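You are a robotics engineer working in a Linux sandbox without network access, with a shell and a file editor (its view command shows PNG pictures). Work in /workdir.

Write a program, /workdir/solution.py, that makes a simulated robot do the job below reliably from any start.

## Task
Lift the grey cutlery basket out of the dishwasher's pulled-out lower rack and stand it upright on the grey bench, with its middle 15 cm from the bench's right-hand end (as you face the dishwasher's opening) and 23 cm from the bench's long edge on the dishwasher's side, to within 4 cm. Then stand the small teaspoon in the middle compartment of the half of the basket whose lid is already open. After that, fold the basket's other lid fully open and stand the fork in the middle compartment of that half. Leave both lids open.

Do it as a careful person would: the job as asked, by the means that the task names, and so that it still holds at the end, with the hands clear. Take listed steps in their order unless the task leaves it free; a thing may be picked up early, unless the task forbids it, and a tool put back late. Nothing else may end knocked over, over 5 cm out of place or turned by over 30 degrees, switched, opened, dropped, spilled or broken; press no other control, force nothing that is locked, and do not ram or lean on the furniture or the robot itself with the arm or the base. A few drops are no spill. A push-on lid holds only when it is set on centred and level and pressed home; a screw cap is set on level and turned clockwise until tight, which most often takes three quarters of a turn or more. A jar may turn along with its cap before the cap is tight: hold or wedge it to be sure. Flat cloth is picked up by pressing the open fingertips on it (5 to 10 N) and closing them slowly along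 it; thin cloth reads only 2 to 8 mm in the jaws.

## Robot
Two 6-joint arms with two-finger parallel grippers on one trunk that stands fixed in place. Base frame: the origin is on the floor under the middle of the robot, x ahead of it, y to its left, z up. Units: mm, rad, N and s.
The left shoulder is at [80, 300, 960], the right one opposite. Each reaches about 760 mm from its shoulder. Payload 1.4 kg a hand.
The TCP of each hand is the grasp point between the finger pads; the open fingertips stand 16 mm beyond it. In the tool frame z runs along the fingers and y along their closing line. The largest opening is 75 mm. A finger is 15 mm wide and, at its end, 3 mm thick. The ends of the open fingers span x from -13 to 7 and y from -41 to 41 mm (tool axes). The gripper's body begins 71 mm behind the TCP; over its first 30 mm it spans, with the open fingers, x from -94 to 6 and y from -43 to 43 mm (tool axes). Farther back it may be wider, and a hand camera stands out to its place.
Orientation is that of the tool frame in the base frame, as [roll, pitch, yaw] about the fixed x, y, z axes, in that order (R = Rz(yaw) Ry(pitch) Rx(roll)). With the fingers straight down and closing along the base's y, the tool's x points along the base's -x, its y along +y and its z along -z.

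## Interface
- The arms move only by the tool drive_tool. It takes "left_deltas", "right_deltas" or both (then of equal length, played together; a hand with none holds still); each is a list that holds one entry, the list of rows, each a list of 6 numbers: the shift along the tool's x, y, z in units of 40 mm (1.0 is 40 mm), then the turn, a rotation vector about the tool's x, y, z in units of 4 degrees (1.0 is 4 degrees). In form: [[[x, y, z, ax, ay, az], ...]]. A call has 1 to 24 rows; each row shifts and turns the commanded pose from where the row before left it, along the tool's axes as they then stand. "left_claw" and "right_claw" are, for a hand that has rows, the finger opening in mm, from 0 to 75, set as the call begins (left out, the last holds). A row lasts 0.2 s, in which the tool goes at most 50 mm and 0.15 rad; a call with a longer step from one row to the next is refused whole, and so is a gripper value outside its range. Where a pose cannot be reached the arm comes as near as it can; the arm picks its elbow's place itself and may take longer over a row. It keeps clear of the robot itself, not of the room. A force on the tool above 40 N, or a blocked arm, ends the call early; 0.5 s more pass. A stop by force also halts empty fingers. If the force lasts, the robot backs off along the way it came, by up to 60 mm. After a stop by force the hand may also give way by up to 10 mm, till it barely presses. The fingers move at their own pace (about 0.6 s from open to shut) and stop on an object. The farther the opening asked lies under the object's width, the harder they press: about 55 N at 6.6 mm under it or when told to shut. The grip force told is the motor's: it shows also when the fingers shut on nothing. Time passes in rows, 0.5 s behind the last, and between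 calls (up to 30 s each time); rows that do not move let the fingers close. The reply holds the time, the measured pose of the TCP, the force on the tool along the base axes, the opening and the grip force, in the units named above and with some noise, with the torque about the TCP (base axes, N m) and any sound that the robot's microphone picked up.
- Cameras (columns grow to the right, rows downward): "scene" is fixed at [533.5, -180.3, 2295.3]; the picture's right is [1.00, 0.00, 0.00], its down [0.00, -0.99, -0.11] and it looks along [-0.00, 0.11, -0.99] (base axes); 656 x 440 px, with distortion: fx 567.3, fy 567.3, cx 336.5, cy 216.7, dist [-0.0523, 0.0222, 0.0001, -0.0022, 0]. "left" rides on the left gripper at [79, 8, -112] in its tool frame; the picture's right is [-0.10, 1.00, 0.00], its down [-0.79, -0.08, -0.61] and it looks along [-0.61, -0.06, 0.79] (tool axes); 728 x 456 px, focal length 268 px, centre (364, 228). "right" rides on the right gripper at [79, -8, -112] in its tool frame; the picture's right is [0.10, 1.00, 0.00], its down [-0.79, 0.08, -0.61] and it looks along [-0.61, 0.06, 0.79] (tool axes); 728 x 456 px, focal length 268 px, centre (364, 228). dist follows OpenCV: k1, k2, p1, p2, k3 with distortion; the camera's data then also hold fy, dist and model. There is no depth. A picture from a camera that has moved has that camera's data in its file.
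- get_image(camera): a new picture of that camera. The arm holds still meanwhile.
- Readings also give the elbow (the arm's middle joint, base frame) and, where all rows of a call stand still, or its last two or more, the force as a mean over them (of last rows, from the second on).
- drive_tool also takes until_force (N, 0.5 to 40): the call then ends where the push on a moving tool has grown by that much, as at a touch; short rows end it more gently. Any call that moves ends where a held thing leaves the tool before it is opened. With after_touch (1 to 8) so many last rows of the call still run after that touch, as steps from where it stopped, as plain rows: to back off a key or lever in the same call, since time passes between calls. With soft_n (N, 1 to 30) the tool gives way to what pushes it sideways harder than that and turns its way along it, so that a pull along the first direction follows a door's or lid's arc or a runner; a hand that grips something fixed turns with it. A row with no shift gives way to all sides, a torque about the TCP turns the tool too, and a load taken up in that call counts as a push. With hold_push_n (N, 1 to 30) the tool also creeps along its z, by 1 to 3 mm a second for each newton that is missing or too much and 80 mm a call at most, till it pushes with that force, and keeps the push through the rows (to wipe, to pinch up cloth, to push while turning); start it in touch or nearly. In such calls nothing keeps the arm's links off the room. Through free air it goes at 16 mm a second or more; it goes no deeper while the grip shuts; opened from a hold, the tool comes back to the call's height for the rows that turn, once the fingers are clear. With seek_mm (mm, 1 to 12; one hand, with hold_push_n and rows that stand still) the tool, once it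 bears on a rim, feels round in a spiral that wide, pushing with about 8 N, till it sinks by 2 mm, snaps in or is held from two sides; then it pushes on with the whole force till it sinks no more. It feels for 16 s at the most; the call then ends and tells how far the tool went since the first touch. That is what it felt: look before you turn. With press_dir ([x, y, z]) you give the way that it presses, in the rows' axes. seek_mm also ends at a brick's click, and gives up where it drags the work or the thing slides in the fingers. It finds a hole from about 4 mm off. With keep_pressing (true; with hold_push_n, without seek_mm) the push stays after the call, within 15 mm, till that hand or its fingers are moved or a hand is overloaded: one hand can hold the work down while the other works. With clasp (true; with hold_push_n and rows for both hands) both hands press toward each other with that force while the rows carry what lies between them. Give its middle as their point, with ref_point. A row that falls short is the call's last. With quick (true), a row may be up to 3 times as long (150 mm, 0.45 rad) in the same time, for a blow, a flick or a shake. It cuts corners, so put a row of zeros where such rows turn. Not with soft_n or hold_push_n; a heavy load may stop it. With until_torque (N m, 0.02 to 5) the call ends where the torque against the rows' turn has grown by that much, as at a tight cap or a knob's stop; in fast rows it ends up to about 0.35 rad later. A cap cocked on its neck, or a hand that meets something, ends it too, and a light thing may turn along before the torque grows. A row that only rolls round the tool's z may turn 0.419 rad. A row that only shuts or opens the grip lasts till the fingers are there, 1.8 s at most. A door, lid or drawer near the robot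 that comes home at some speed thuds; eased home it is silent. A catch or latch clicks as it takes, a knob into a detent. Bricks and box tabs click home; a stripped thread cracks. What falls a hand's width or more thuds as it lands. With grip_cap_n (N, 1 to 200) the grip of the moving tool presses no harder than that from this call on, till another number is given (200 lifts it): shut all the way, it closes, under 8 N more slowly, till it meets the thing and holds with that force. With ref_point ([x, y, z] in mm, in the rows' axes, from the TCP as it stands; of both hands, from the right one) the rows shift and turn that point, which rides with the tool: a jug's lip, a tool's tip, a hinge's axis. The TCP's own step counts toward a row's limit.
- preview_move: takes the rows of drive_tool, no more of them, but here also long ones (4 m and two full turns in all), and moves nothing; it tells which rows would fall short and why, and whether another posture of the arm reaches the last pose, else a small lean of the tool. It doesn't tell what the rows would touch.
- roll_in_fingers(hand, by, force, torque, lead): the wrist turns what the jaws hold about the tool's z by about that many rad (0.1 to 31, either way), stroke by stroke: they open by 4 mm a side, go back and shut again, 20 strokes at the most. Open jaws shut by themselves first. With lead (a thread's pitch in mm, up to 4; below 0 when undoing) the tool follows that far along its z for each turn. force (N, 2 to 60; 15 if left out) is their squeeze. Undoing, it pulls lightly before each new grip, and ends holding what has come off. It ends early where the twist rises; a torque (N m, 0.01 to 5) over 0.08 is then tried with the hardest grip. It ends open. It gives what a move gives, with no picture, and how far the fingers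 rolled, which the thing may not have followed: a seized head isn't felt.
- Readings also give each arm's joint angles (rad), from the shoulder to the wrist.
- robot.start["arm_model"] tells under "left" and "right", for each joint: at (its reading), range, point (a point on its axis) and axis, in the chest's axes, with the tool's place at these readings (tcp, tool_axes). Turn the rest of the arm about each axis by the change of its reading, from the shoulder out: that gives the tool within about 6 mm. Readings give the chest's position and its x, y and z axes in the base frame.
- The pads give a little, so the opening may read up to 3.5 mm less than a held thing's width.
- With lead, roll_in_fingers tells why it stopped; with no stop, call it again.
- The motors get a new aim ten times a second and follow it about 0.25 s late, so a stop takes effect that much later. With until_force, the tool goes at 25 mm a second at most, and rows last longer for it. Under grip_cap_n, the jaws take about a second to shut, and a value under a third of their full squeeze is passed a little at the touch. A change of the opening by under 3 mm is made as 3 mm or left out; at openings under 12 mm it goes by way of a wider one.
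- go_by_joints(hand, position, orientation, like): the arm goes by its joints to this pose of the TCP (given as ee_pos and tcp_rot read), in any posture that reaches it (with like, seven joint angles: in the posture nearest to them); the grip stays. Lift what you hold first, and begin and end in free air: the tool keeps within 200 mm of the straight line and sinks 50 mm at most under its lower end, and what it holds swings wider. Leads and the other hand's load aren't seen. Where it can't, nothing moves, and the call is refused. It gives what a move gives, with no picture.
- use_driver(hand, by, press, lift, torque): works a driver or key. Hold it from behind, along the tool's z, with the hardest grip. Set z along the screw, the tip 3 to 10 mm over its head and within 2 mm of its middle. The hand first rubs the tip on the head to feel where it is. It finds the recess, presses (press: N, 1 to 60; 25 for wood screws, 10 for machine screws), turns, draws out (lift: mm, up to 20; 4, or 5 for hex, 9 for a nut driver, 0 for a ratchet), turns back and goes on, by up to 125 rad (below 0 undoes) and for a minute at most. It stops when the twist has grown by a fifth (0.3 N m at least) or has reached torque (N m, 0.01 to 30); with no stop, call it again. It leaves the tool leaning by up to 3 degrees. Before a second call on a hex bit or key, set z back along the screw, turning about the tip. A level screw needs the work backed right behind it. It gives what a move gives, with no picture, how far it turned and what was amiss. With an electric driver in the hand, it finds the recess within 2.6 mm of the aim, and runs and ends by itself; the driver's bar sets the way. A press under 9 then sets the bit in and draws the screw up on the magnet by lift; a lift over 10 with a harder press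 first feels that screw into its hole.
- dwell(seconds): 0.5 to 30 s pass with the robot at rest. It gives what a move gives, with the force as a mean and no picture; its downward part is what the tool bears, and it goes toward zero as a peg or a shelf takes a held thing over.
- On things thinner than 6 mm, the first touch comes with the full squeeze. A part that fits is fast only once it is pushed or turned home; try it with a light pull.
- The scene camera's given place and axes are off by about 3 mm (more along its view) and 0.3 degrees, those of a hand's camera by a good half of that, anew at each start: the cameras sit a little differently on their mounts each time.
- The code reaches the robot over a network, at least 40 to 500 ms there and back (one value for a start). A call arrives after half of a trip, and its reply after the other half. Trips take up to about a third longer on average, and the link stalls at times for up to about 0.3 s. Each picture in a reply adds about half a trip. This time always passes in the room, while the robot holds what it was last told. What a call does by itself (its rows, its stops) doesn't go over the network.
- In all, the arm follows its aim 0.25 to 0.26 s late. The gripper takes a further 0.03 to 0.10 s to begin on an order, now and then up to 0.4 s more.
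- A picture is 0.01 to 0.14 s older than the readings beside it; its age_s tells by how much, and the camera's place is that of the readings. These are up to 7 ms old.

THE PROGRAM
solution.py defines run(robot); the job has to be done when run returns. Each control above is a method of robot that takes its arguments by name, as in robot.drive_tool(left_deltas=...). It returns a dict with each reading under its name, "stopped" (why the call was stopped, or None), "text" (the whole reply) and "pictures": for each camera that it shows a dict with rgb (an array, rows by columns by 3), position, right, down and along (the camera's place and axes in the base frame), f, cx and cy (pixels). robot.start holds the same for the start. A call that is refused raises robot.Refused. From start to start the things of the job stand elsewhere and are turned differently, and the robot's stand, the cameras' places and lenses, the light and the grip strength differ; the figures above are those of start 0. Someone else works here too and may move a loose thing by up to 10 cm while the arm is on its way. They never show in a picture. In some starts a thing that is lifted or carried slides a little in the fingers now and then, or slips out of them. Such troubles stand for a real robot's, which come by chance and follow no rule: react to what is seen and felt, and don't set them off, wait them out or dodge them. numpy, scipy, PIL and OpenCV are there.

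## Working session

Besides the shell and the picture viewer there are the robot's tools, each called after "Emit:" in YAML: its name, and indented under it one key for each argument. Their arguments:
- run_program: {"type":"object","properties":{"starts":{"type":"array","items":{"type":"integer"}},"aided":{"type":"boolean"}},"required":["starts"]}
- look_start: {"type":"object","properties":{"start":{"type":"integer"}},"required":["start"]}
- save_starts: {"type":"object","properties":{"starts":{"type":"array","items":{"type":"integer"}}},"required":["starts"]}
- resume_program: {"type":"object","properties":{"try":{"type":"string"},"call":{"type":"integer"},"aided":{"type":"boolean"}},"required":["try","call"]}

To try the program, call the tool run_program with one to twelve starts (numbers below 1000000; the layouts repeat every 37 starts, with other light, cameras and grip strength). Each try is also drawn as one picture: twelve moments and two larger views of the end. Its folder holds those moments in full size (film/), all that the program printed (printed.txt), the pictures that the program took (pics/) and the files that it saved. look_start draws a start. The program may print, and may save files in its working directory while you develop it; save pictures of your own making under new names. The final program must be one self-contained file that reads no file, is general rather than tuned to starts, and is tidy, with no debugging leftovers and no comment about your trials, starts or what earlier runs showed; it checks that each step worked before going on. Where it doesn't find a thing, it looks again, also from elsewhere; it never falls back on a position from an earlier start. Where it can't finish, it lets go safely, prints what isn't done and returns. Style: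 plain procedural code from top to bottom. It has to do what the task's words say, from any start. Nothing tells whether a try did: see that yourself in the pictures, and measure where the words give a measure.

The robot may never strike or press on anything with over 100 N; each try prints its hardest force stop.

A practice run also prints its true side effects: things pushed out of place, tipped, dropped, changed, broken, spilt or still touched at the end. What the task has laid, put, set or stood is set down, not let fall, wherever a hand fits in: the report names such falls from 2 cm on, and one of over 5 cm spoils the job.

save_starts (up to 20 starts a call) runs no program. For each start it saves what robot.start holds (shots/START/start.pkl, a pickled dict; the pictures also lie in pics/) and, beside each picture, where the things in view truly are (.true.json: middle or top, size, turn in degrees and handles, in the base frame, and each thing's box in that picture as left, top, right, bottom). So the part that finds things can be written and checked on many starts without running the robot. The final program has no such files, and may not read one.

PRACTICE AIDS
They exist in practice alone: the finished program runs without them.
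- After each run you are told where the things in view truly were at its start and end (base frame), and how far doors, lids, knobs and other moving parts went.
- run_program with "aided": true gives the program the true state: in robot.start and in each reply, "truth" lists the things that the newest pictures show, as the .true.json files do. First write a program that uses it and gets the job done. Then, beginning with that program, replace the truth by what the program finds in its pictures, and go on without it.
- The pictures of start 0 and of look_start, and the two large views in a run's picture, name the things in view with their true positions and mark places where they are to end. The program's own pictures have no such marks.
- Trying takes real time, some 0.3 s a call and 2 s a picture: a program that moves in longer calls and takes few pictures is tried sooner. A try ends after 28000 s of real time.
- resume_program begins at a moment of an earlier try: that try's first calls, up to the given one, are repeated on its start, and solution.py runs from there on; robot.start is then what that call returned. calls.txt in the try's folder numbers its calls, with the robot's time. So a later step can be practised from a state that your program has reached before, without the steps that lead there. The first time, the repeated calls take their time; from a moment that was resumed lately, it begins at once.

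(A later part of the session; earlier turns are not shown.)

```bash
cd /workdir; cat parts/30_planning*
```

```text
# ---------------------------------------------------------------- keeping clear of things

def box(pose, xs, ys, zs):
    spans = np.array([xs, ys, zs], float)
    return pose @ pose_of(spans.mean(1)), np.ptp(spans, axis=1) / 2


def supposing(changes, function, *args):
    """What the function would give if the room were so changed."""
    real = dict(WORLD)
    WORLD.update(changes)
    try:
        return function(*args)
    finally:
        WORLD.update(real)


def obstacles(hand, skip=()):
    """Boxes round all that this hand's arm must not meet, but for the named things."""
    base = np.eye(4)
    things = {'robot': [box(base, (-80, 162), (-432, 432), (793, 856)), box(base, (-40, 40), (-40, 40), (856, 2000))]
              + [box(base, (12, 108), (y - 48, y + 48), (856, 925)) for y in (-300, 300)]}
    for beside in set(SIDE) - {hand}:
        tool, shoulder, elbow, wrist = links(beside, read_joints(beside) + ARM[beside]['offset'])[:4]
        things['arm', beside] = [box(tool, (-100, 100), (-62, 62), (-240, 16))]
        for a, b in ((shoulder, elbow), (elbow, wrist)):
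            along = turn(2, heading(b - a)) @ turn(1, np.arccos(unit(b - a)[2]))
            things['arm', beside].append(box(pose_of(a, along), (-60, 60), (-45, 45), (-45, norm(b - a) + 45)))
    if 'bench' in WORLD:
        washer = WORLD['washer']
        things['bench'] = [box(WORLD['bench'], (0, 1700), (0, BENCH_WIDTH), (-100, 0))]
        things['washer'] = [box(washer, (-300, 300), (-500, 138), (BENCH_TOP, 790)), box(washer, (-275, 275), (-500, 110), (790, 835)),
                            box(washer, (-305, 305), (-1100, -478), (0, 1650)), box(washer, (-95, 95), (-15, 12), (950, 1032))]
        things['rack'] = [box(washer, (-260, 260), (-500, 8), (835, 980))]
    if 'basket' in WORLD:
        basket = WORLD['basket']
        things['basket'] = [box(basket, (-3, 3), (-113, 113), (0, 120)), box(basket, (-13, 13), (-113, 113), (120, 131))]
        things['bar'] = [box(basket, (-10, 10), (-45, 45), (205, 219))]
        for half in (1, -1):
            things['basket'] += [box(basket, (half * 76, half * 81), (-113, 113), (0, 128)),
                                 box(basket, (-81, 81), (half * 28, half * 113), (0, 90)),
                                 box(basket, (-81, 81), (half * 108, half * 113), (90, 128)),
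                                 box(basket, (-10, 10), (half * 100, half * 113), (128, 207))]
            things['bar'].append(box(basket, (-10, 10), (half * 45, half * 100), (196, 216)))
            lid = hinge(basket, half, WORLD['lids'][half])
            things['basket'] += [box(lid, (0, LID_WIDTH), (-99, 99), (-3, 3)), box(lid, (LID_WIDTH, TAB_END), (-20, 20), (-3, 3))]
    for name, pose in WORLD['lying'].items():
        things[name] = [box(pose, CUTLERY[name][[0, -1], 0], (-14, 14), (0, CUTLERY[name][:, 2].max()))]
    for name, half in WORLD['standing'].items():
        things[name] = [box(WORLD['basket'], (half * 10, half * 110), (-60, 60), (90, np.ptp(CUTLERY[name][:, 0])))]
    boxes = [one for name, group in things.items() if name not in skip for one in group]
    return inv(np.array([pose for pose, _ in boxes])), np.array([size for _, size in boxes])


def around_basket(hand, *more):
    return obstacles(hand, skip=('basket', 'bar', *WORLD['standing'], *more))


def hand_balls(claw):
    """Balls (x, y, z, radius) in the tool frame that stand for the hand; those of the fingertips come first."""
    fin = [(5, 14), (-8, 14), (5, 5), (-15, 5), (5, -5), (-25, -5), (5, -15), (-35, -15), (5, -25), (-20, -25), (-46, -25),
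           (5, -35), (-57, -35), (5, -45), (-30, -45), (-72, -45), (4, -55), (-20, -55), (-45, -55), (-70, -55), (-91, -55)]
    balls = [(x, side * (claw / 2 + 2 + face * 0.3 * (14 - z)), z, 2) for x, z in fin for side in (1, -1) for face in (0, 1)]
    balls += [(x, y, -73, 12) for x in (-6, -32, -58, -84) for y in (-34, -11, 11, 34)]
    balls += [(-44, 0, z, 31) for z in (-105, -135, -165)]
    return np.array(balls + [(x, 0, -112, 12) for x in (0, 20, 40, 60)] + [(87, 0, -114, 22)], float)


def balls_of(name):
    """Balls round the basket's foot and rim or along a piece's edge, in its own frame."""
    if name in CUTLERY:
        return np.array([(*point, 1.5) for point in outline_of(name)[0][::3]])
    ring = [(x, y) for x in (-76, 76) for y in (-108, -54, 0, 54, 108)] + [(x, y) for x in (-25, 25) for y in (-108, 108)]
    return np.array([(x, y, z, 5) for x, y in ring for z in (5, 70, 123)], float)


def carried(name, grip):
    """A thing's balls as seen from the tool that grips it so."""
    balls = balls_of(name)
    return np.c_[apply(inv(grip), balls[:, :3]), balls[:, 3]]


def arm_balls(hand, q, claw, load):
    """Centres and radii of balls round the hand, its load and the arm, for joint angles of shape (n, 6)."""
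    tool, shoulder, elbow, wrist, knuckle, motor = links(hand, q)
    local = np.vstack([hand_balls(claw), load])
    centres = apply_each(tool, local[:, :3])
    limbs = [(knuckle + 70 * motor, 38), (wrist + 50 * motor, 35), (wrist, 42), (elbow, 55), ((shoulder + elbow) / 2, 40)]
    limbs += [(elbow + part * (wrist - elbow), 38) for part in (0.2, 0.4, 0.6, 0.8)]
    return np.concatenate([centres, np.stack([c for c, _ in limbs], 1)], 1), np.r_[local[:, 3], [r for _, r in limbs]]


def box_distance(boxes, points):
    """Signed distance from each point to the nearest box."""
    flat, nearest = points.reshape(-1, 3).T.astype(np.float32), np.inf
    for inverse, size in zip(*map(np.float32, boxes)):
        over = np.abs(inverse[:3, :3] @ flat + inverse[:3, 3:]) - size[:, None]
        nearest = np.minimum(nearest, np.sqrt(np.square(np.maximum(over, 0)).sum(0)) + np.minimum(over.max(0), 0))
    return nearest.reshape(points.shape[:-1])


def room_to_stand(name, poses):
    """The room round a thing in each of these poses on the bench, toward other things and toward the bench's edges."""
    balls = balls_of(name)
    points = apply_each(poses, balls[:, :3])
    boxes = around_basket(None, 'bench') if name == 'basket' else obstacles(None, skip=('bench', name))
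    return np.minimum(box_distance(boxes, points) - balls[:, 3], within_bench(points)).min(1)


def clearance(hand, q, boxes, claw, load=NO_LOAD, tips=True):
    """The room that the arm has at each set of joint angles, toward the boxes and toward its own links."""
    centres, radii = arm_balls(hand, q + ARM[hand]['offset'], claw, load)
    gaps = (box_distance(boxes, centres) - radii)[:, 0 if tips else 16:].min(1)
    shoulder, elbow, wrist = links(hand, q + ARM[hand]['offset'])[1:4]
    outlying = np.r_[0, len(hand_balls(claw)) - 1 + np.arange(len(load) + 1)]
    for a, b in ((shoulder - [0, 0, 60], elbow), (elbow, wrist)):
        offset, limb = centres[:, outlying] - a[:, None], (b - a)[:, None]
        part = np.clip((offset * limb).sum(2) / np.square(limb).sum(2), 0, 1)[..., None]
        gaps = np.minimum(gaps, (norm(offset - part * limb, axis=2) - radii[outlying] - 35).min(1))
    outward = np.sum((links(hand, q)[4] - shoulder) * turn(2, SIDE[hand] * q[:, 0])[:, :, 0], 1)
    return np.minimum(gaps, outward - 10)


def joint_room(q):
    """How far the nearest joint is from its limit, or the elbow from being straight."""
    return np.nan_to_num(np.minimum(np.minimum(q - JOINT_LOW, JOINT_HIGH - q).min(-1), q[..., 2] - 0.42), nan=-1)


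def ease(hand, poses, boxes, claw, load=NO_LOAD, tips=True):
    """A mark in mm for each of n ways through k tool poses, shape (n, k, 4, 4); above zero it can be done."""
    q = joints_to_reach(hand, poses)
    spare_reach = np.nan_to_num(516 * (1 - np.cos(q[..., 2] / 2 - 0.12)))
    marks = np.minimum(200 * (joint_room(q) - 1.5 * DEG), 1.3 * spare_reach - 3).min(1)
    able = marks > 0
    if able.any():
        gaps = clearance(hand, q[able].reshape(-1, 6), boxes, claw, load, tips)
        marks[able] = np.minimum(marks[able], gaps.reshape(able.sum(), -1).min(1))
    return marks


def whim(count):
    """Random additions to marks, which grow with each setback so that a choice that failed is not made for ever."""
    return np.random.default_rng(WORLD['setbacks']).normal(size=count) * min(2 * WORLD['setbacks'], 6)


def joint_way(start, end, step):
    """Joint angles from start to end, the end included, so close that the tool moves by about step between them."""
    count = int(np.abs(end - start) @ [400, 350, 300, 200, 150, 60] / step) + 1
    return np.linspace(start, end, count + 1)[1:]


def route(hand, start, goal):
    """Sets of joint angles that lead to the goal through free air, or None."""
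    boxes, claw, load = obstacles(hand), ARM[hand]['claw'], ARM[hand]['load']
    ends, widening = np.array([start, goal]), 50 / (1 + WORLD['setbacks'] / 2)
    end_gaps = clearance(hand, ends, boxes, claw, load)

    def free(a, b):
        q = joint_way(a, b, 25)
        needed = np.minimum(30, (end_gaps - 3 + widening * norm(q[:, None] - ends, axis=2)).min(1))
        return all((clearance(hand, q[k::4], boxes, claw, load) > needed[k::4]).all() for k in range(min(4, len(q))))

    def straightened(way):
        if len(way) < 3:
            return way[1:]
        skip = next(k for k in range(len(way) - 1, 0, -1) if k == 1 or free(way[0], way[k]))
        return [way[skip]] + straightened(way[skip:])

    if free(start, goal):
        return [goal]
    random, trees = np.random.default_rng(WORLD['setbacks']), ([[start]], [[goal]])
    for k in range(800):
        own, opposite = trees[k % 2], trees[1 - k % 2]
        way = own[-1 if random.random() < 0.5 else random.integers(len(own))]
        vias = np.clip(way[-1] + random.normal(size=(16, 6)) * random.uniform(0.05, 0.35), JOINT_LOW + 3 * DEG, JOINT_HIGH - 3 * DEG)
        worth = np.minimum(clearance(hand, vias, boxes, claw, load), 70) - 30 * norm(vias - opposite[0][0], axis=1)
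        via = vias[np.argmax(worth - 1000 * (joint_room(vias) < 0))]
        if free(way[-1], via):
            own.append(way + [via])
            for onward in (opposite[0], min(opposite, key=lambda other_way: norm(other_way[-1] - via))):
                if free(via, onward[-1]):
                    return straightened((own[-1] + onward[::-1])[::1 - 2 * (k % 2)])
    return None
```

```bash
cd /workdir; cat parts/40_motion* parts/45_looking*
```

```text
# ---------------------------------------------------------------- moving

def read_pose(hand):
    return pose_of(NOW[hand + '_ee_pos'], Rotation.from_euler('xyz', NOW[hand + '_tcp_rot']).as_matrix())


def read_joints(hand):
    q = joints_for(hand, read_pose(hand))
    return q if np.isfinite(q).all() else np.delete(NOW[hand + '_joint angles'], 2)


def true_tool(hand, q):
    return tool_at(hand, q + ARM[hand]['offset'])


def joints_to_reach(hand, poses):
    return joints_for(hand, poses) - ARM[hand]['offset']


def tool_now(hand):
    return true_tool(hand, read_joints(hand))


def tool_aimed(hand):
    return true_tool(hand, ARM[hand]['aim'])


def rest_where_it_is(hand):
    ARM[hand].update(sent=read_pose(hand), aim=read_joints(hand), bias=np.zeros(6), lean=np.zeros(6))


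def drive(hand, way, claw=None, **options):
    """Plays sets of joint angles as rows, with allowances for sag and friction."""
    arm = ARM[hand]
    if claw is not None:
        arm['claw'], options[hand + '_claw'] = claw, float(claw)
    rows = []
    for q in way:
        arm['lean'] = np.where(np.abs(q - arm['aim']) > 0.001, np.sign(q - arm['aim']), arm['lean'])
        command = np.clip(q + arm['bias'] + FRICTION * arm['lean'], JOINT_LOW + 0.002, JOINT_HIGH - 0.002)
        for pose in between(arm['sent'], tool_at(hand, command), 45, 0.14):
            move = inv(arm['sent']) @ pose
            rows.append(np.r_[move[:3, 3] / 40, spin_vector(move[:3, :3]) / (4 * DEG)].tolist())
            arm['sent'] = pose
        arm['aim'] = q
    for first in range(0, len(rows), 24):
        NOW.update(WORLD['robot'].drive_tool(**{hand + '_deltas': [rows[first:first + 24]]}, **options))
        if NOW['stopped'] or 'out of reach' in NOW['text']:
            rest_where_it_is(hand)
            arm['trail'] += list(way[:norm(way - arm['aim'], axis=1).argmin()])
            raise Setback('the %s arm was stopped: %s' % (hand, NOW['stopped'] or 'out of reach'))
    arm['trail'] += list(way)


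def apart(first, second, lever):
    """How far two poses differ; a turn counts as much as it moves the lever's end."""
    miss = inv(first) @ second
    return max(norm(miss[:3, 3]), lever * norm(spin_vector(miss[:3, :3])))


def settle(hand, within):
    """Leads the soft arm on till its readings are at the aim."""
    arm = ARM[hand]
    for _ in range(4):
        if apart(tool_aimed(hand), tool_now(hand), 100) < within:
            return
        error = arm['aim'] - read_joints(hand)
        arm['lean'] = np.where(np.abs(error) > 0.0015, np.sign(error), arm['lean'])
        arm['bias'] = np.clip(arm['bias'] + 0.9 * error, -0.1, 0.1)
        drive(hand, [arm['aim']])


def glide(hand, poses, step=25.0, within=2.0, claw=None):
    """Moves the tool in straight lines through the poses."""
    stops = [tool_aimed(hand)] + list(np.reshape(poses, (-1, 4, 4)))
    way = joints_to_reach(hand, np.concatenate([between(a, b, step) for a, b in zip(stops, stops[1:])]))
    if not np.isfinite(way).all() or (way < JOINT_LOW - 0.03).any() or (way > JOINT_HIGH + 0.03).any():
        raise Setback('the %s arm cannot follow the line' % hand)
    drive(hand, way, claw)
    if within:
        settle(hand, within)


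def travel(hand, goal, within=3.0, claw=None):
    """Goes through free air to a tool pose or to a set of joint angles."""
    goal = goal if np.ndim(goal) == 1 else joints_to_reach(hand, goal)
    vias = route(hand, ARM[hand]['aim'], goal) if np.isfinite(goal).all() else None
    if vias is None:
        raise Setback('the %s arm finds no free way' % hand)
    stops = [ARM[hand]['aim']] + vias
    if not ARM[hand]['holds']:
        ARM[hand]['trail'] = stops[:1]
    drive(hand, np.concatenate([joint_way(a, b, 55) for a, b in zip(stops, stops[1:])]), claw)
    if apart(ARM[hand]['sent'], read_pose(hand), 400) > 18:
        rest_where_it_is(hand)
        raise Setback('the %s arm has not come where it was sent' % hand)
    if within:
        settle(hand, within)


def set_claw(hand, claw, **options):
    drive(hand, [ARM[hand]['aim']] * 3, claw, **options)
    return NOW[hand + '_opening']


def park(hand):
    if np.abs(ARM[hand]['aim'] - PARKED).max() > 0.02:
        travel(hand, PARKED, within=None)
        ARM[hand]['trail'] = []


def lag(hand):
    """How far the tool stays above its aim."""
    return tool_now(hand)[2, 3] - tool_aimed(hand)[2, 3]


def sink_to_touch(hand, most, expected=np.inf, firmly=5.0):
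    """Lowers the hand till it no longer follows its aim and a push from below is felt.

    At first, and well above the height at which the tool is expected to stop, it may be only friction that holds it.
    """
    likely, force = min(tool_now(hand)[2, 3] - 4, expected + 7), NOW[hand + '_force'][2]
    for _ in range(int(most / 4)):
        before = lag(hand)
        glide(hand, shifted(tool_aimed(hand), [0, 0, -4]), within=None)
        felt = tool_now(hand)[2, 3] < likely and NOW[hand + '_force'][2] > 2.6
        if lag(hand) > (min(max(firmly, before + 2.6), 3 * firmly + 1) if felt else 18) or NOW[hand + '_force'][2] > force + 15:
            return
    raise Setback('the %s hand meets nothing below it' % hand)


def check_grip(hand, name):
    least, most = (8, 18) if name == 'basket' else (EMPTY, 18)
    if not least < NOW[hand + '_opening'] < most:
        raise Setback('the %s hand does not hold the %s: it is %.1f mm open' % (hand, name, NOW[hand + '_opening']))


def note_hold(hand, name, grip):
    """Notes what the hand holds, and how: grip is the tool's pose in the thing's frame."""
    ARM[hand].update(holds=name, grip=grip, load=carried(name, grip))


def take_hold(hand, name, grip):
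    set_claw(hand, 0)
    check_grip(hand, name)
    note_hold(hand, name, grip)
    ARM[hand].update(approach=ARM[hand]['trail'], trail=[ARM[hand]['aim']])


def let_go(hand, claw):
    """Stops pressing, then opens the hand."""
    ARM[hand].update(aim=read_joints(hand), lean=np.zeros(6))
    drive(hand, [ARM[hand]['aim']] * 2)
    ARM[hand].update(holds=None, load=NO_LOAD, trail=[])
    set_claw(hand, claw)


def held_pose(hand):
    return tool_now(hand) @ inv(ARM[hand]['grip'])


def retrace(hand, keep):
    """Takes the arm back along its trail, of which so many places are kept."""
    trail = ARM[hand]['trail']
    if keep < len(trail):
        drive(hand, trail[keep - 1:][::-1])
        ARM[hand]['trail'] = trail[:keep]


def come_free(hand):
    """Puts back what the hand still holds, and draws the hand back till it has room."""
    arm, stopped = ARM[hand], NOW.get('stopped')
    if arm['holds'] and set_claw(hand, 0) > EMPTY:
        heights = tool_at(hand, np.array(arm['trail']))[:, 2, 3]
        retrace(hand, np.argmax(heights >= min(heights[0] + 35, heights.max())) + 1)
        sink_to_touch(hand, 90, heights[0])
        let_go(hand, 45)
        arm['trail'] = arm['approach']
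    arm.update(holds=None, load=NO_LOAD)
    if arm['trail']:
        trail = np.array(arm['trail'] + [arm['aim']])
        gaps = clearance(hand, trail, obstacles(hand), max(arm['claw'], 28))
        if gaps[-1] < 10 and arm['claw'] < 28:
            set_claw(hand, 28)
        away = norm(tool_at(hand, trail)[:, :3, 3] - read_pose(hand)[:3, 3], axis=1) >= 30 * bool(stopped)
        roomy = np.flatnonzero(away & (gaps > 25))
        retrace(hand, roomy[-1] + 1 if len(roomy) else gaps.argmax() + 1)
    arm['trail'] = []


def other(hand):
    return 'left' if hand == 'right' else 'right'
# ---------------------------------------------------------------- looking

def calibrate(hand):
    """Fits the offsets of the arm's joints to all that its camera has seen of the room's edges."""
    arm = ARM[hand]
    q, seen, weight = (np.array(column) for column in zip(*arm['sightings']))

    def misfit(offset):
        twist = spin_vector(seen @ tool_at(hand, q + offset)[:, :3, :3].transpose(0, 2, 1))
        stray = tool_at(hand, AT_WORK + offset)[:3, 3] - tool_at(hand, AT_WORK)[:3, 3]
        return np.r_[(weight @ twist[..., None]).ravel(), offset / OFFSET_SPREAD, stray / 6]
    arm['offset'] = least_squares(misfit, arm['offset'], loss='soft_l1', f_scale=1.5).x


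def look(hand):
    """A picture from the hand's camera; it also improves the arm's calibration, unless the arm is loaded."""
    arm = ARM[hand]
    cam = camera_of(WORLD['robot'].get_image(camera=hand), hand)
    read = cam['pose'] @ inv(arm['mount'])
    q = joints_for(hand, read)
    hide_hand(cam, read, NOW[hand + '_opening'])
    cam['pose'] = true_tool(hand, q) @ arm['mount']
    if not len(arm['load']):
        twist, doubt = camera_twist(cam, room_yaws())
        weight = inv(np.linalg.cholesky(doubt + np.eye(3) * (0.25 * DEG) ** 2))
        arm['sightings'].append((q, spin(twist) @ true_tool(hand, q)[:3, :3], weight))
        calibrate(hand)
    cam['pose'] = true_tool(hand, q) @ arm['mount']
    return cam


def room_yaws():
    return [heading(WORLD[name][:, 0]) for name in ('washer', 'bench')]


def look_from(hand, eye, points, near):
    """Takes a picture of the points from about the given place, in a posture not far from the near one."""
    mount, random, count = ARM[hand]['mount'], np.random.default_rng(len(ARM[hand]['sightings'])), 6000
    eyes = eye + random.normal(size=(count, 3)) * random.uniform(10, 90, (count, 1))
    way = unit(points.mean(0) - eyes)
    rot = pointing(heading(way.T), -np.arcsin(way[:, 2]), random.uniform(-np.pi, np.pi, count)) @ turn(1, random.uniform(0.1, 0.4, count))
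    poses = pose_of(eyes - rot @ mount[:3, 3], rot)
    x, y, z = np.moveaxis((points - eyes[:, None]) @ rot @ mount[:3, :3], -1, 0)
    outside = np.maximum(np.maximum(np.abs(x / z) - 1.1, np.abs(y / z + 0.47) - 0.3), 0).max(1)
    q = joints_to_reach(hand, poses)
    cost = norm(eyes - eye, axis=1) / 50 + norm(q - near, axis=1) + 50 * outside + 100 * (joint_room(q) < 4 * DEG)
    likely = np.argsort(cost)[:500]
    room = ease(hand, poses[likely, None], obstacles(hand), ARM[hand]['claw'], ARM[hand]['load'])
    if room.max() < 15:
        raise Setback('the %s arm finds no place to look from' % hand)
    travel(hand, poses[likely[np.argmin(cost[likely] + np.maximum(35 - room, 0) / 6 + 100 * (room < 15))]], within=None)
    return look(hand)


def scene_picture():
    cam = camera_of(WORLD['robot'].get_image(camera='scene'), 'scene')
    cam['pose'] = WORLD.setdefault('scene camera', cam['pose'])
    return cam


def look_from_above():
    """A picture from the scene camera, with both arms out of the way."""
    for hand in SIDE:
        park(hand)
    return scene_picture()


def survey():
    """Finds the dishwasher, the bench and the basket, and squares the scene camera with them."""
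    for _ in range(3):
        cam = look_from_above()
        for squared in (False, True):
            found = find_dishwasher(cam)
            bench = find_bench(cam, found[0]) if found else None
            if bench is None:
                break
            WORLD.update(washer=found[0], basket=found[1], bench=bench)
            if squared:
                return
            cam['pose'][:3, :3] = spin(camera_twist(cam, room_yaws())[0]) @ cam['pose'][:3, :3]
    raise Setback('the dishwasher, the basket or the bench is not in sight')


def spot_basket(cam):
    """Takes the basket's place from the scene camera's picture; tells whether it showed it."""
    bars = [(abs(length - 226), middle, yaw) for foot in (BENCH_TOP, RACK_FLOOR) for middle, yaw, length in teal_bars(cam, foot + BAR_MIDDLE)
            if floor_under(middle) == foot]
    for misfit, middle, yaw in sorted(bars, key=lambda bar: bar[0]):
        across = yaw + np.pi / 2 * np.sign(turn(2, yaw)[:, 1] @ WORLD['basket'][:3, 0])
        basket = fit_basket(cam, upright(middle - [0, 0, BAR_MIDDLE], across), [10, 10, 1, 0.01, 0.01, 0.1])
        if misfit < 25 and basket is not None:
            WORLD['basket'] = upright(basket[:3, 3], heading(basket[:, 0]))
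            return True
    return False


def floor_under(place):
    """The height at which a basket would stand at the place; None over the dishwasher's door."""
    x, y, _ = apply(inv(WORLD['washer']), place)
    return BENCH_TOP if abs(x) > 300 or y > 138 else RACK_FLOOR if y < -40 else None


def find_basket():
    """Finds the basket from above, in the rack or on the bench."""
    if not any(spot_basket(look_from_above()) for _ in range(3)):
        raise Setback('the basket is not to be seen standing anywhere')


def note_basket(cam):
    """Takes the basket's pose from a hand's picture; tells whether it showed the basket about where it should be."""
    found = fit_basket(cam, WORLD['basket'], [14, 14, 10, 0.004, 0.004, 0.02])
    print('basket seen', None if found is None else (found - WORLD['basket'])[:3, 3], np.array(getattr(fit_basket, 'info', [0])[:3]) * [100, 100, 1])  #D
    if found is None or norm((found - WORLD['basket'])[:2, 3]) > 35:
        return False
    WORLD['basket'] = found
    return True


def handle_in_view(hand, poses):
    """Whether the hand's camera has most of the basket's handle broadside before it from each of the tool poses."""
    bar = np.array([(0, y, BAR_MIDDLE - BAR_BOW * (y / POST) ** 2) for y in range(-100, 101, 20)])
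    basket = inv(poses @ ARM[hand]['mount']) @ WORLD['basket']
    points = apply_each(basket, bar)
    x, y, z = np.moveaxis(points, -1, 0)
    broadside = np.abs(np.sum(unit(points[:, 5]) * basket[:, :3, 1], 1)) < 0.7
    return broadside & (((np.abs(x) < 1.25 * z) & (-0.78 * z < y) & (y < -0.05 * z)).sum(1) >= 8)


def confirm_basket(cam):
    """Like note_basket; where the basket is not in its place, sees from above where it is, and gives the step up."""
    if not note_basket(cam):
        spot_basket(scene_picture())
        raise Setback('the %s hand does not see the basket where it was' % cam['name'])


def measure_basket(hand, pose, half=None):
    """Measures the basket from the side of one half, with the camera of a hand that is bound for the pose; gives the picture."""
    half = half or np.sign(apply(inv(WORLD['basket']), links(hand, AT_WORK)[1])[0])
    corners = [(x, y, z) for x, z in ((0, 215), (half * 75, 128)) for y in (-115, 115)]
    eye = np.array([(200, 0, 300), (240, 50, 260), (180, -50, 370)])[WORLD['setbacks'] % 3] * [half, 1, 1]
    cam = look_from(hand, apply(WORLD['basket'], eye), apply(WORLD['basket'], corners), joints_to_reach(hand, pose))
    confirm_basket(cam)
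    return cam


def measure_lid(hand, pose, half):
    """Like measure_basket; notes and gives the angle of that half's lid."""
    cam = measure_basket(hand, pose, half)
    angle, fit = lid_angle(cam, WORLD['basket'], half)
    print('lid', half, angle / DEG, fit)  #D
    if fit < 0.3:
        raise Setback('the lid is not to be seen clearly')
    WORLD['lids'][half] = min(angle, LID_OPEN)
    return angle


def find_piece(name):
    """Looks for the piece on the bench, first from above, then from nearby with a hand's camera; tells whether it is there."""
    finds = find_cutlery(look_from_above(), np.array([330, 0]), 520, 0.1)
    places = [pose[:3, 3] for merit, kind, pose in sorted(finds, key=lambda find: -find[0] - 0.2 * (find[1] == name)) if merit > 0.12]
    places = places[:3] + list(apply(WORLD['bench'], [(x, y, 0) for y in (450, 620, 80) for x in (130, 350)]))
    for place in places:
        hand = 'left' if place[1] > -60 else 'right'
        park(other(hand))
        square = place + np.array([(-90, 0, 0), (90, 0, 0), (0, -90, 0), (0, 90, 0)])
        try:
            cam = look_from(hand, place + [0, 0, 300], square, AT_WORK)
        except Setback:
            continue
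        seen = {kind: pose for merit, kind, pose in find_cutlery(cam, place, 200, 6)[::-1] if merit > 0.26}
        WORLD['lying'].update({kind: pose for kind, pose in seen.items() if kind not in WORLD['standing']})
        print('find', name, place, {kind: pose[:2, 3] for kind, pose in seen.items()})  #D
        if name in seen:
            return True
    return False
```

```bash
cd /workdir; cat parts/50_basket* parts/55_lids*
```

```text
# ---------------------------------------------------------------- the basket

def basket_goal():
    return apply(WORLD['bench'], [150, 230, 0])


def bar_grips():
    """Tool poses in the basket's frame that pinch the bar from above and below, coming over the shut lid."""
    skew, roll = combinations(np.arange(-60, 61, 5) * DEG, [np.pi / 2, -np.pi / 2])
    grips = backed(pose_of([0, 0, BAR_MIDDLE], pointing(np.pi + skew, 0, roll)), 7)
    balls = hand_balls(45)[16:]
    gaps = box_distance(obstacles(None, skip=('bar',)), apply_each(WORLD['basket'] @ grips, balls[:, :3])) - balls[:, 3]
    if gaps.min(1).max() < 3:
        raise Setback('the handle of the basket cannot be reached')
    return grips[gaps.min(1) >= 3]


def leaning(stands, lean):
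    return stands @ pose_of([0, 0, 0], turn(1, -lean))


def hold_marks(stands, grips, leans=LEANS):
    """Marks for holding the basket where it stands, by stand, hand, grip and how far it leans away from the hand."""
    poses = leaning(stands[:, None, None], leans) @ grips[:, None]
    ways = np.stack([shifted(backed(poses, 45), np.outer(leans, [0, 0, -120])), poses, shifted(poses, [0, 0, 170])], 3).reshape(-1, 3, 4, 4)
    marks = np.stack([ease(hand, ways, around_basket(hand), 45).reshape(len(stands), len(grips), -1) for hand in SIDE], 1)
    return np.minimum(marks, 30) - 6 * np.abs(grips[:, None, 1, 2]) - 60 * leans


def stands_at_goal():
    """For each way the basket may face, its roomiest pose at the goal, and that room."""
    yaws = heading(WORLD['washer'][:, 0]) + np.arange(0, 360, 10) * DEG
    yaw, dx, dy = combinations(yaws, np.arange(-30, 31, 4), np.arange(-30, 31, 4))
    stands = upright(basket_goal() + np.c_[dx, dy, 0 * dx], yaw)
    room = np.minimum(room_to_stand('basket', stands), 1.2 * (36 - np.hypot(dx, dy))).reshape(len(yaws), -1)
    return stands.reshape(len(yaws), -1, 4, 4)[range(len(yaws)), room.argmax(1)], room.max(1)


def prospects(stand):
    """A mark for how well the rest of the job can be done with the basket standing so."""
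    shut, opened = {'basket': stand}, {'basket': stand, 'lids': BOTH_OPEN}
    standing = [max(supposing(opened, plan_standing, hand, name, end_grips(name)[0], 2000)[0] for hand in SIDE) for name in CUTLERY]
    return min(supposing(shut, plan_lid, 1)[0], 2.5 * min(standing))


def plan_stand():
    """The basket's pose at the goal that leaves the most room for setting it down and for the rest of the job."""
    grips = bar_grips()
    stands, room = stands_at_goal()
    here, there = hold_marks(WORLD['basket'][None], grips, LEANS[:1]), hold_marks(stands, grips)
    worth = np.minimum(room, np.maximum(np.minimum(here, there).max((1, 2, 3)), 0) + 10)
    judged = []
    while worth.argmax() not in judged:
        judged.append(worth.argmax())
        worth[judged[-1]] = min(worth.max(), prospects(stands[judged[-1]]))
    print('stand', stands[worth.argmax()][:3, 3], heading(stands[worth.argmax()][:, 0]) / DEG, 'worth', worth.max(), room[worth.argmax()], len(judged))  #D
    return stands[worth.argmax()]


def level_way(hand, start, stand, grip):
    """Tool poses that carry the basket level from the start to above the stand on the roomiest of many bows, or None."""
    ways = bows(start, shifted(stand @ grip, [0, 0, start[2, 3] - BENCH_TOP - BAR_MIDDLE]), 400, [105, 105, 45, 0.6])
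    marks = ease(hand, ways[:, ::-3], around_basket(hand), 14, carried('basket', shifted(grip, [0, 0, SAG])))
    return ways[np.argmax(np.minimum(marks, 35) - np.linspace(0, 8, len(ways)))] if marks.max() > 4 else None


def plan_carry():
    """The hand, the grip and the basket's pose for setting it down: at its stand, or where it can be slid there."""
    grips = bar_grips()
    here = hold_marks(WORLD['basket'][None], grips, LEANS[:1])
    x, y, yaw = combinations(np.arange(100, 520, 40), np.arange(130, 620, 40), np.arange(0, 360, 20) * DEG)
    others = WORLD['bench'] @ upright(np.c_[x, y, 0 * x], yaw)
    for stands in (WORLD['stand'][None], others[room_to_stand('basket', others) > 20]):
        marks = np.minimum(here, hold_marks(stands, grips))
        worth = marks - np.array([apart(stand, WORLD['stand'], 150) / 10 for stand in stands])[:, None, None, None] - 1000 * (marks < 0)
        for place in zip(*np.unravel_index(np.argsort(-worth, axis=None)[:12], marks.shape)):
            hand, grip, stand = list(SIDE)[place[1]], grips[place[2]], leaning(stands[place[0]], LEANS[place[3]])
            if marks[place] > 0 and level_way(hand, shifted(WORLD['basket'] @ grip, [0, 0, LIFT]), stand, grip) is not None:
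                print('carry', hand, grip[:3, 2] * 57, grip[2, 1], LEANS[place[3]] / DEG, stand[:3, 3], heading(stand[:, 0]) / DEG, marks[place])  #D
                return hand, grip, stand
    raise Setback('there is no way to bring the basket to its place')


def take_basket(hand, grip):
    """Grips the basket by its handle and lifts it."""
    if measure_lid(hand, WORLD['basket'] @ grip, 1) > LID_OPEN / 2:
        raise Setback('a lid stands in the way of the handle')
    viewpoint = WORLD['basket'] @ grip @ pose_of([55, 0, -80])
    if ease(hand, viewpoint[None, None], obstacles(hand), 75)[0] > 15:
        travel(hand, viewpoint, claw=75)
        confirm_basket(look(hand))
    travel(hand, backed(WORLD['basket'] @ grip, 45), claw=45)
    glide(hand, backed(WORLD['basket'] @ grip, 25), within=1.5)
    glide(hand, WORLD['basket'] @ grip, step=10, within=1.5)
    take_hold(hand, 'basket', grip)
    glide(hand, shifted(tool_aimed(hand), [0, 0, LIFT]), step=12, within=None)
    show(hand, 'lifted')  #D
    check_grip(hand, 'basket')


def sight_held_basket(hand):
    """Sees from above where the basket hangs, and notes that as the hand's grip on it."""
    check_grip(hand, 'basket')
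    held = held_pose(hand)
    seen = fit_basket(scene_picture(), held, [15, 15, 2, 0.01, 0.01, 0.1])
    if seen is not None:
        miss = (seen - held)[:3] @ [0, 0, BAR_MIDDLE, 1] * [1, 1, 0]
        print('held miss', miss, (heading(seen[:, 0]) - heading(held[:, 0])) / DEG)  #D
        twist = turn(2, heading(seen[:, 0]) - heading(held[:, 0]))
        note_hold(hand, 'basket', inv(pose_of(held[:3, 3] + miss, twist @ held[:3, :3])) @ tool_now(hand))


def set_basket_down(hand, stand):
    """Carries the basket to the stand, lowers it there and draws the hand back."""
    way = level_way(hand, tool_aimed(hand), stand, ARM[hand]['grip'])
    if way is None:
        raise Setback('there is no room to carry the basket')
    glide(hand, way, step=20, within=None)
    for height in (205, 190, 130, 75, 30):
        sag = lag(hand)
        glide(hand, shifted(stand @ ARM[hand]['grip'], [0, 0, height - sag]), step=15, within=None)
        show(hand, 'foot miss %s' % (held_pose(hand) - stand)[:3, 3])  #D
        if lag(hand) > max(sag, 0) + 12:
            raise Setback('the basket meets something on its way down')
        if height in (205, 130):
            sight_held_basket(hand)
    sink_to_touch(hand, 100, firmly=1.5)
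    show(hand, 'touch')  #D
    if held_pose(hand)[2, 3] > BENCH_TOP + 35:
        raise Setback('the basket rests on something other than the bench')
    WORLD['basket'] = upright(stand[:3, 3], heading(stand[:, 0]))
    glide(hand, shifted(tool_aimed(hand), (WORLD['basket'] - stand)[:3] @ [81, 0, BAR_MIDDLE, 1]), step=4, within=None)
    show(hand, 'righted')  #D
    let_go(hand, 36)
    show(hand, 'let go')  #D
    glide(hand, backed(tool_aimed(hand), 45), step=12, within=None)


def wall_grips():
    """Tool poses in the basket's frame that pinch the rim of an outer wall from above."""
    spots = [(x, y, np.pi / 2) for x in (-78.5, 78.5) for y in range(-90, 91, 15)]
    spots += [(x, y, 0) for x in range(-60, 61, 15) for y in (-110.5, 110.5)]
    spot, slope, roll = combinations(range(len(spots)), np.arange(50, 131, 10) * DEG, [0, np.pi])
    x, y, yaw = np.array(spots)[spot].T
    return pose_of(np.c_[x, y, 109 + 0 * x], pointing(yaw, slope, roll)) @ pose_of(-FINGERTIP)


def plan_slide():
    """The hand, the grip and the basket's poses for sliding it over the bench to its stand, or part of the way."""
    basket, grips = WORLD['basket'], wall_grips()
    ways = bows(basket, WORLD['stand'], 150, [45, 45, 0, 0.3])
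    room = room_to_stand('basket', ways.reshape(-1, 4, 4)).reshape(len(ways), -1)
    way = ways[np.argmax(np.minimum(room, 20).mean(1) + np.minimum(room.min(1), 20) - np.linspace(0, 6, len(ways)))]
    for count in range(len(way), 0, -1):
        tools, marks = np.concatenate([[basket], way[:count]]) @ grips[:, None], []
        for hand in SIDE:
            taking = ease(hand, np.stack([backed(tools[:, 0], back) for back in (0, 25, 50)], 1), obstacles(hand), 40)
            sliding = ease(hand, np.concatenate([tools, backed(tools[:, -1:], 50)], 1), around_basket(hand), 40)
            marks.append(np.minimum(np.minimum(2 * taking, sliding), 30))
        side, grip = np.unravel_index(np.argmax(marks - 8 * np.abs(grips[:, 2, 0])), np.shape(marks))
        print('slide', count, len(way), marks[side][grip], list(SIDE)[side], apply(grips[grip], FINGERTIP), grips[grip][:3, 2], 'room', room.min(1).max())  #D
        if marks[side][grip] > 8:
            return list(SIDE)[side], grips[grip], way[:count]
    raise Setback('there is no way to slide the basket to its place')


def slide_basket():
    """Pinches the basket's rim and slides it toward its stand."""
    hand, grip, way = plan_slide()
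    from_above = WORLD['basket']
    measure_basket(hand, backed(from_above @ grip, 50))
    travel(hand, backed(WORLD['basket'] @ grip, 50), claw=40)
    note_basket(look(hand))
    glide(hand, backed(WORLD['basket'] @ grip, 30), within=1.5)
    glide(hand, WORLD['basket'] @ grip, step=8)
    try:
        if not 0.8 < set_claw(hand, 0) < 12:
            raise Setback('the %s hand does not hold the rim of the basket' % hand)
        show(hand, 'rim')  #D
        way = shifted(way, (WORLD['basket'] - from_above)[:3, 3])
        glide(hand, way @ grip, step=8, within=3)
        show(hand, 'slid')  #D
        WORLD['basket'] = way[-1]
    finally:
        let_go(hand, 40)
        glide(hand, backed(tool_aimed(hand), 50), step=12, within=None)


def place_basket():
    """Sees to it that the basket stands at its goal."""
    for _ in range(5):
        find_basket()
        print('basket off by', (WORLD['basket'][:3, 3] - basket_goal()))  #D
        if WORLD['basket'][2, 3] > BENCH_TOP + 40:
            WORLD['stand'] = supposing({'lying': {}}, plan_stand)
            for name in list(WORLD['lying']):
                make_room(name)
            hand, grip, stand = plan_carry()
            take_basket(hand, grip)
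            set_basket_down(hand, stand)
        elif apart(WORLD['basket'], WORLD['stand'], 110) > 15 + 5 * WORLD['setbacks'] or norm((WORLD['basket'][:3, 3] - basket_goal())[:2]) > 35:
            slide_basket()
        else:
            return
    raise Setback('the basket does not stand at its place')
# ---------------------------------------------------------------- the lids

def plan_lid(half, count=3000):
    """The mark, hand and tool poses of the best way for shut fingers to come under the lid's tab and sweep it open."""
    random, basket, start = np.random.default_rng(0), WORLD['basket'], WORLD['lids'][half]
    skew, pitch, roll = random.uniform([-1.2, 0, -np.pi], [1.2, 0.6, np.pi], (count, 3)).T
    rot = basket[:3, :3] @ pointing(np.pi * (half > 0) + skew, pitch, roll)
    tips = [apply(hinge(basket, half, start), [[TAB_END + 22, 0, -26], [TAB_END - 5, 0, -24], [TAB_END - 5, 0, 8]])]
    tips += [apply(hinge(basket, half, angle), [[LID_WIDTH + 1, 0, 0]]) for angle in np.linspace(min(start + 0.3, LID_OPEN), LID_OPEN, 6)]
    tips += [apply(hinge(basket, half, LID_OPEN), [[TAB_END, 0, -45]])]
    ways = pose_of(np.vstack(tips) - (rot @ FINGERTIP)[:, None], rot[:, None])
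    options = []
    for hand in SIDE:
        marks = ease(hand, ways[:, [0, 1, 5, -2, -1]], around_basket(hand), 0)
        able = np.flatnonzero(marks > 0)
        if len(able):
            close = supposing({'lids': BOTH_OPEN}, obstacles, hand)
            marks[able] = np.minimum(marks[able], 4 * ease(hand, ways[able][:, [1, 3, 5, -2]], close, 0, tips=False))
        choice = np.argmax(np.minimum(marks, 30) - 30 * pitch - 8 * np.maximum(np.cos(roll), 0) - 15 * np.abs(skew) - 100 * (marks < 5))
        options.append((marks[choice] - 15 * abs(skew[choice]), hand, ways[choice]))
    return max(options, key=lambda option: option[0])


def open_lid(half):
    """Sees to it that the lid of the half stands fully open."""
    for _ in range(3):
        place_basket()
        mark, hand, way = plan_lid(half)
        if measure_lid(hand, way[-1], half) > LID_OPEN - 7 * DEG:
            return
        mark, sweeper, way = plan_lid(half)
        print('lid plan', mark, sweeper, (inv(WORLD['basket']) @ way[0])[:3, 2] * 57)  #D
        if mark < -10:
            raise Setback('the lid is out of reach')
        if sweeper == hand:
            set_claw(hand, 0)
            travel(hand, way[0], within=1.5)
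            glide(hand, way[1], step=8, within=1.5)
            glide(hand, way[2:-1], step=6, within=None)
            show(hand, 'swept')  #D
            WORLD['lids'][half] = LID_OPEN
            glide(hand, way[-1], step=12, within=None)
    raise Setback('the lid is not fully open')
```

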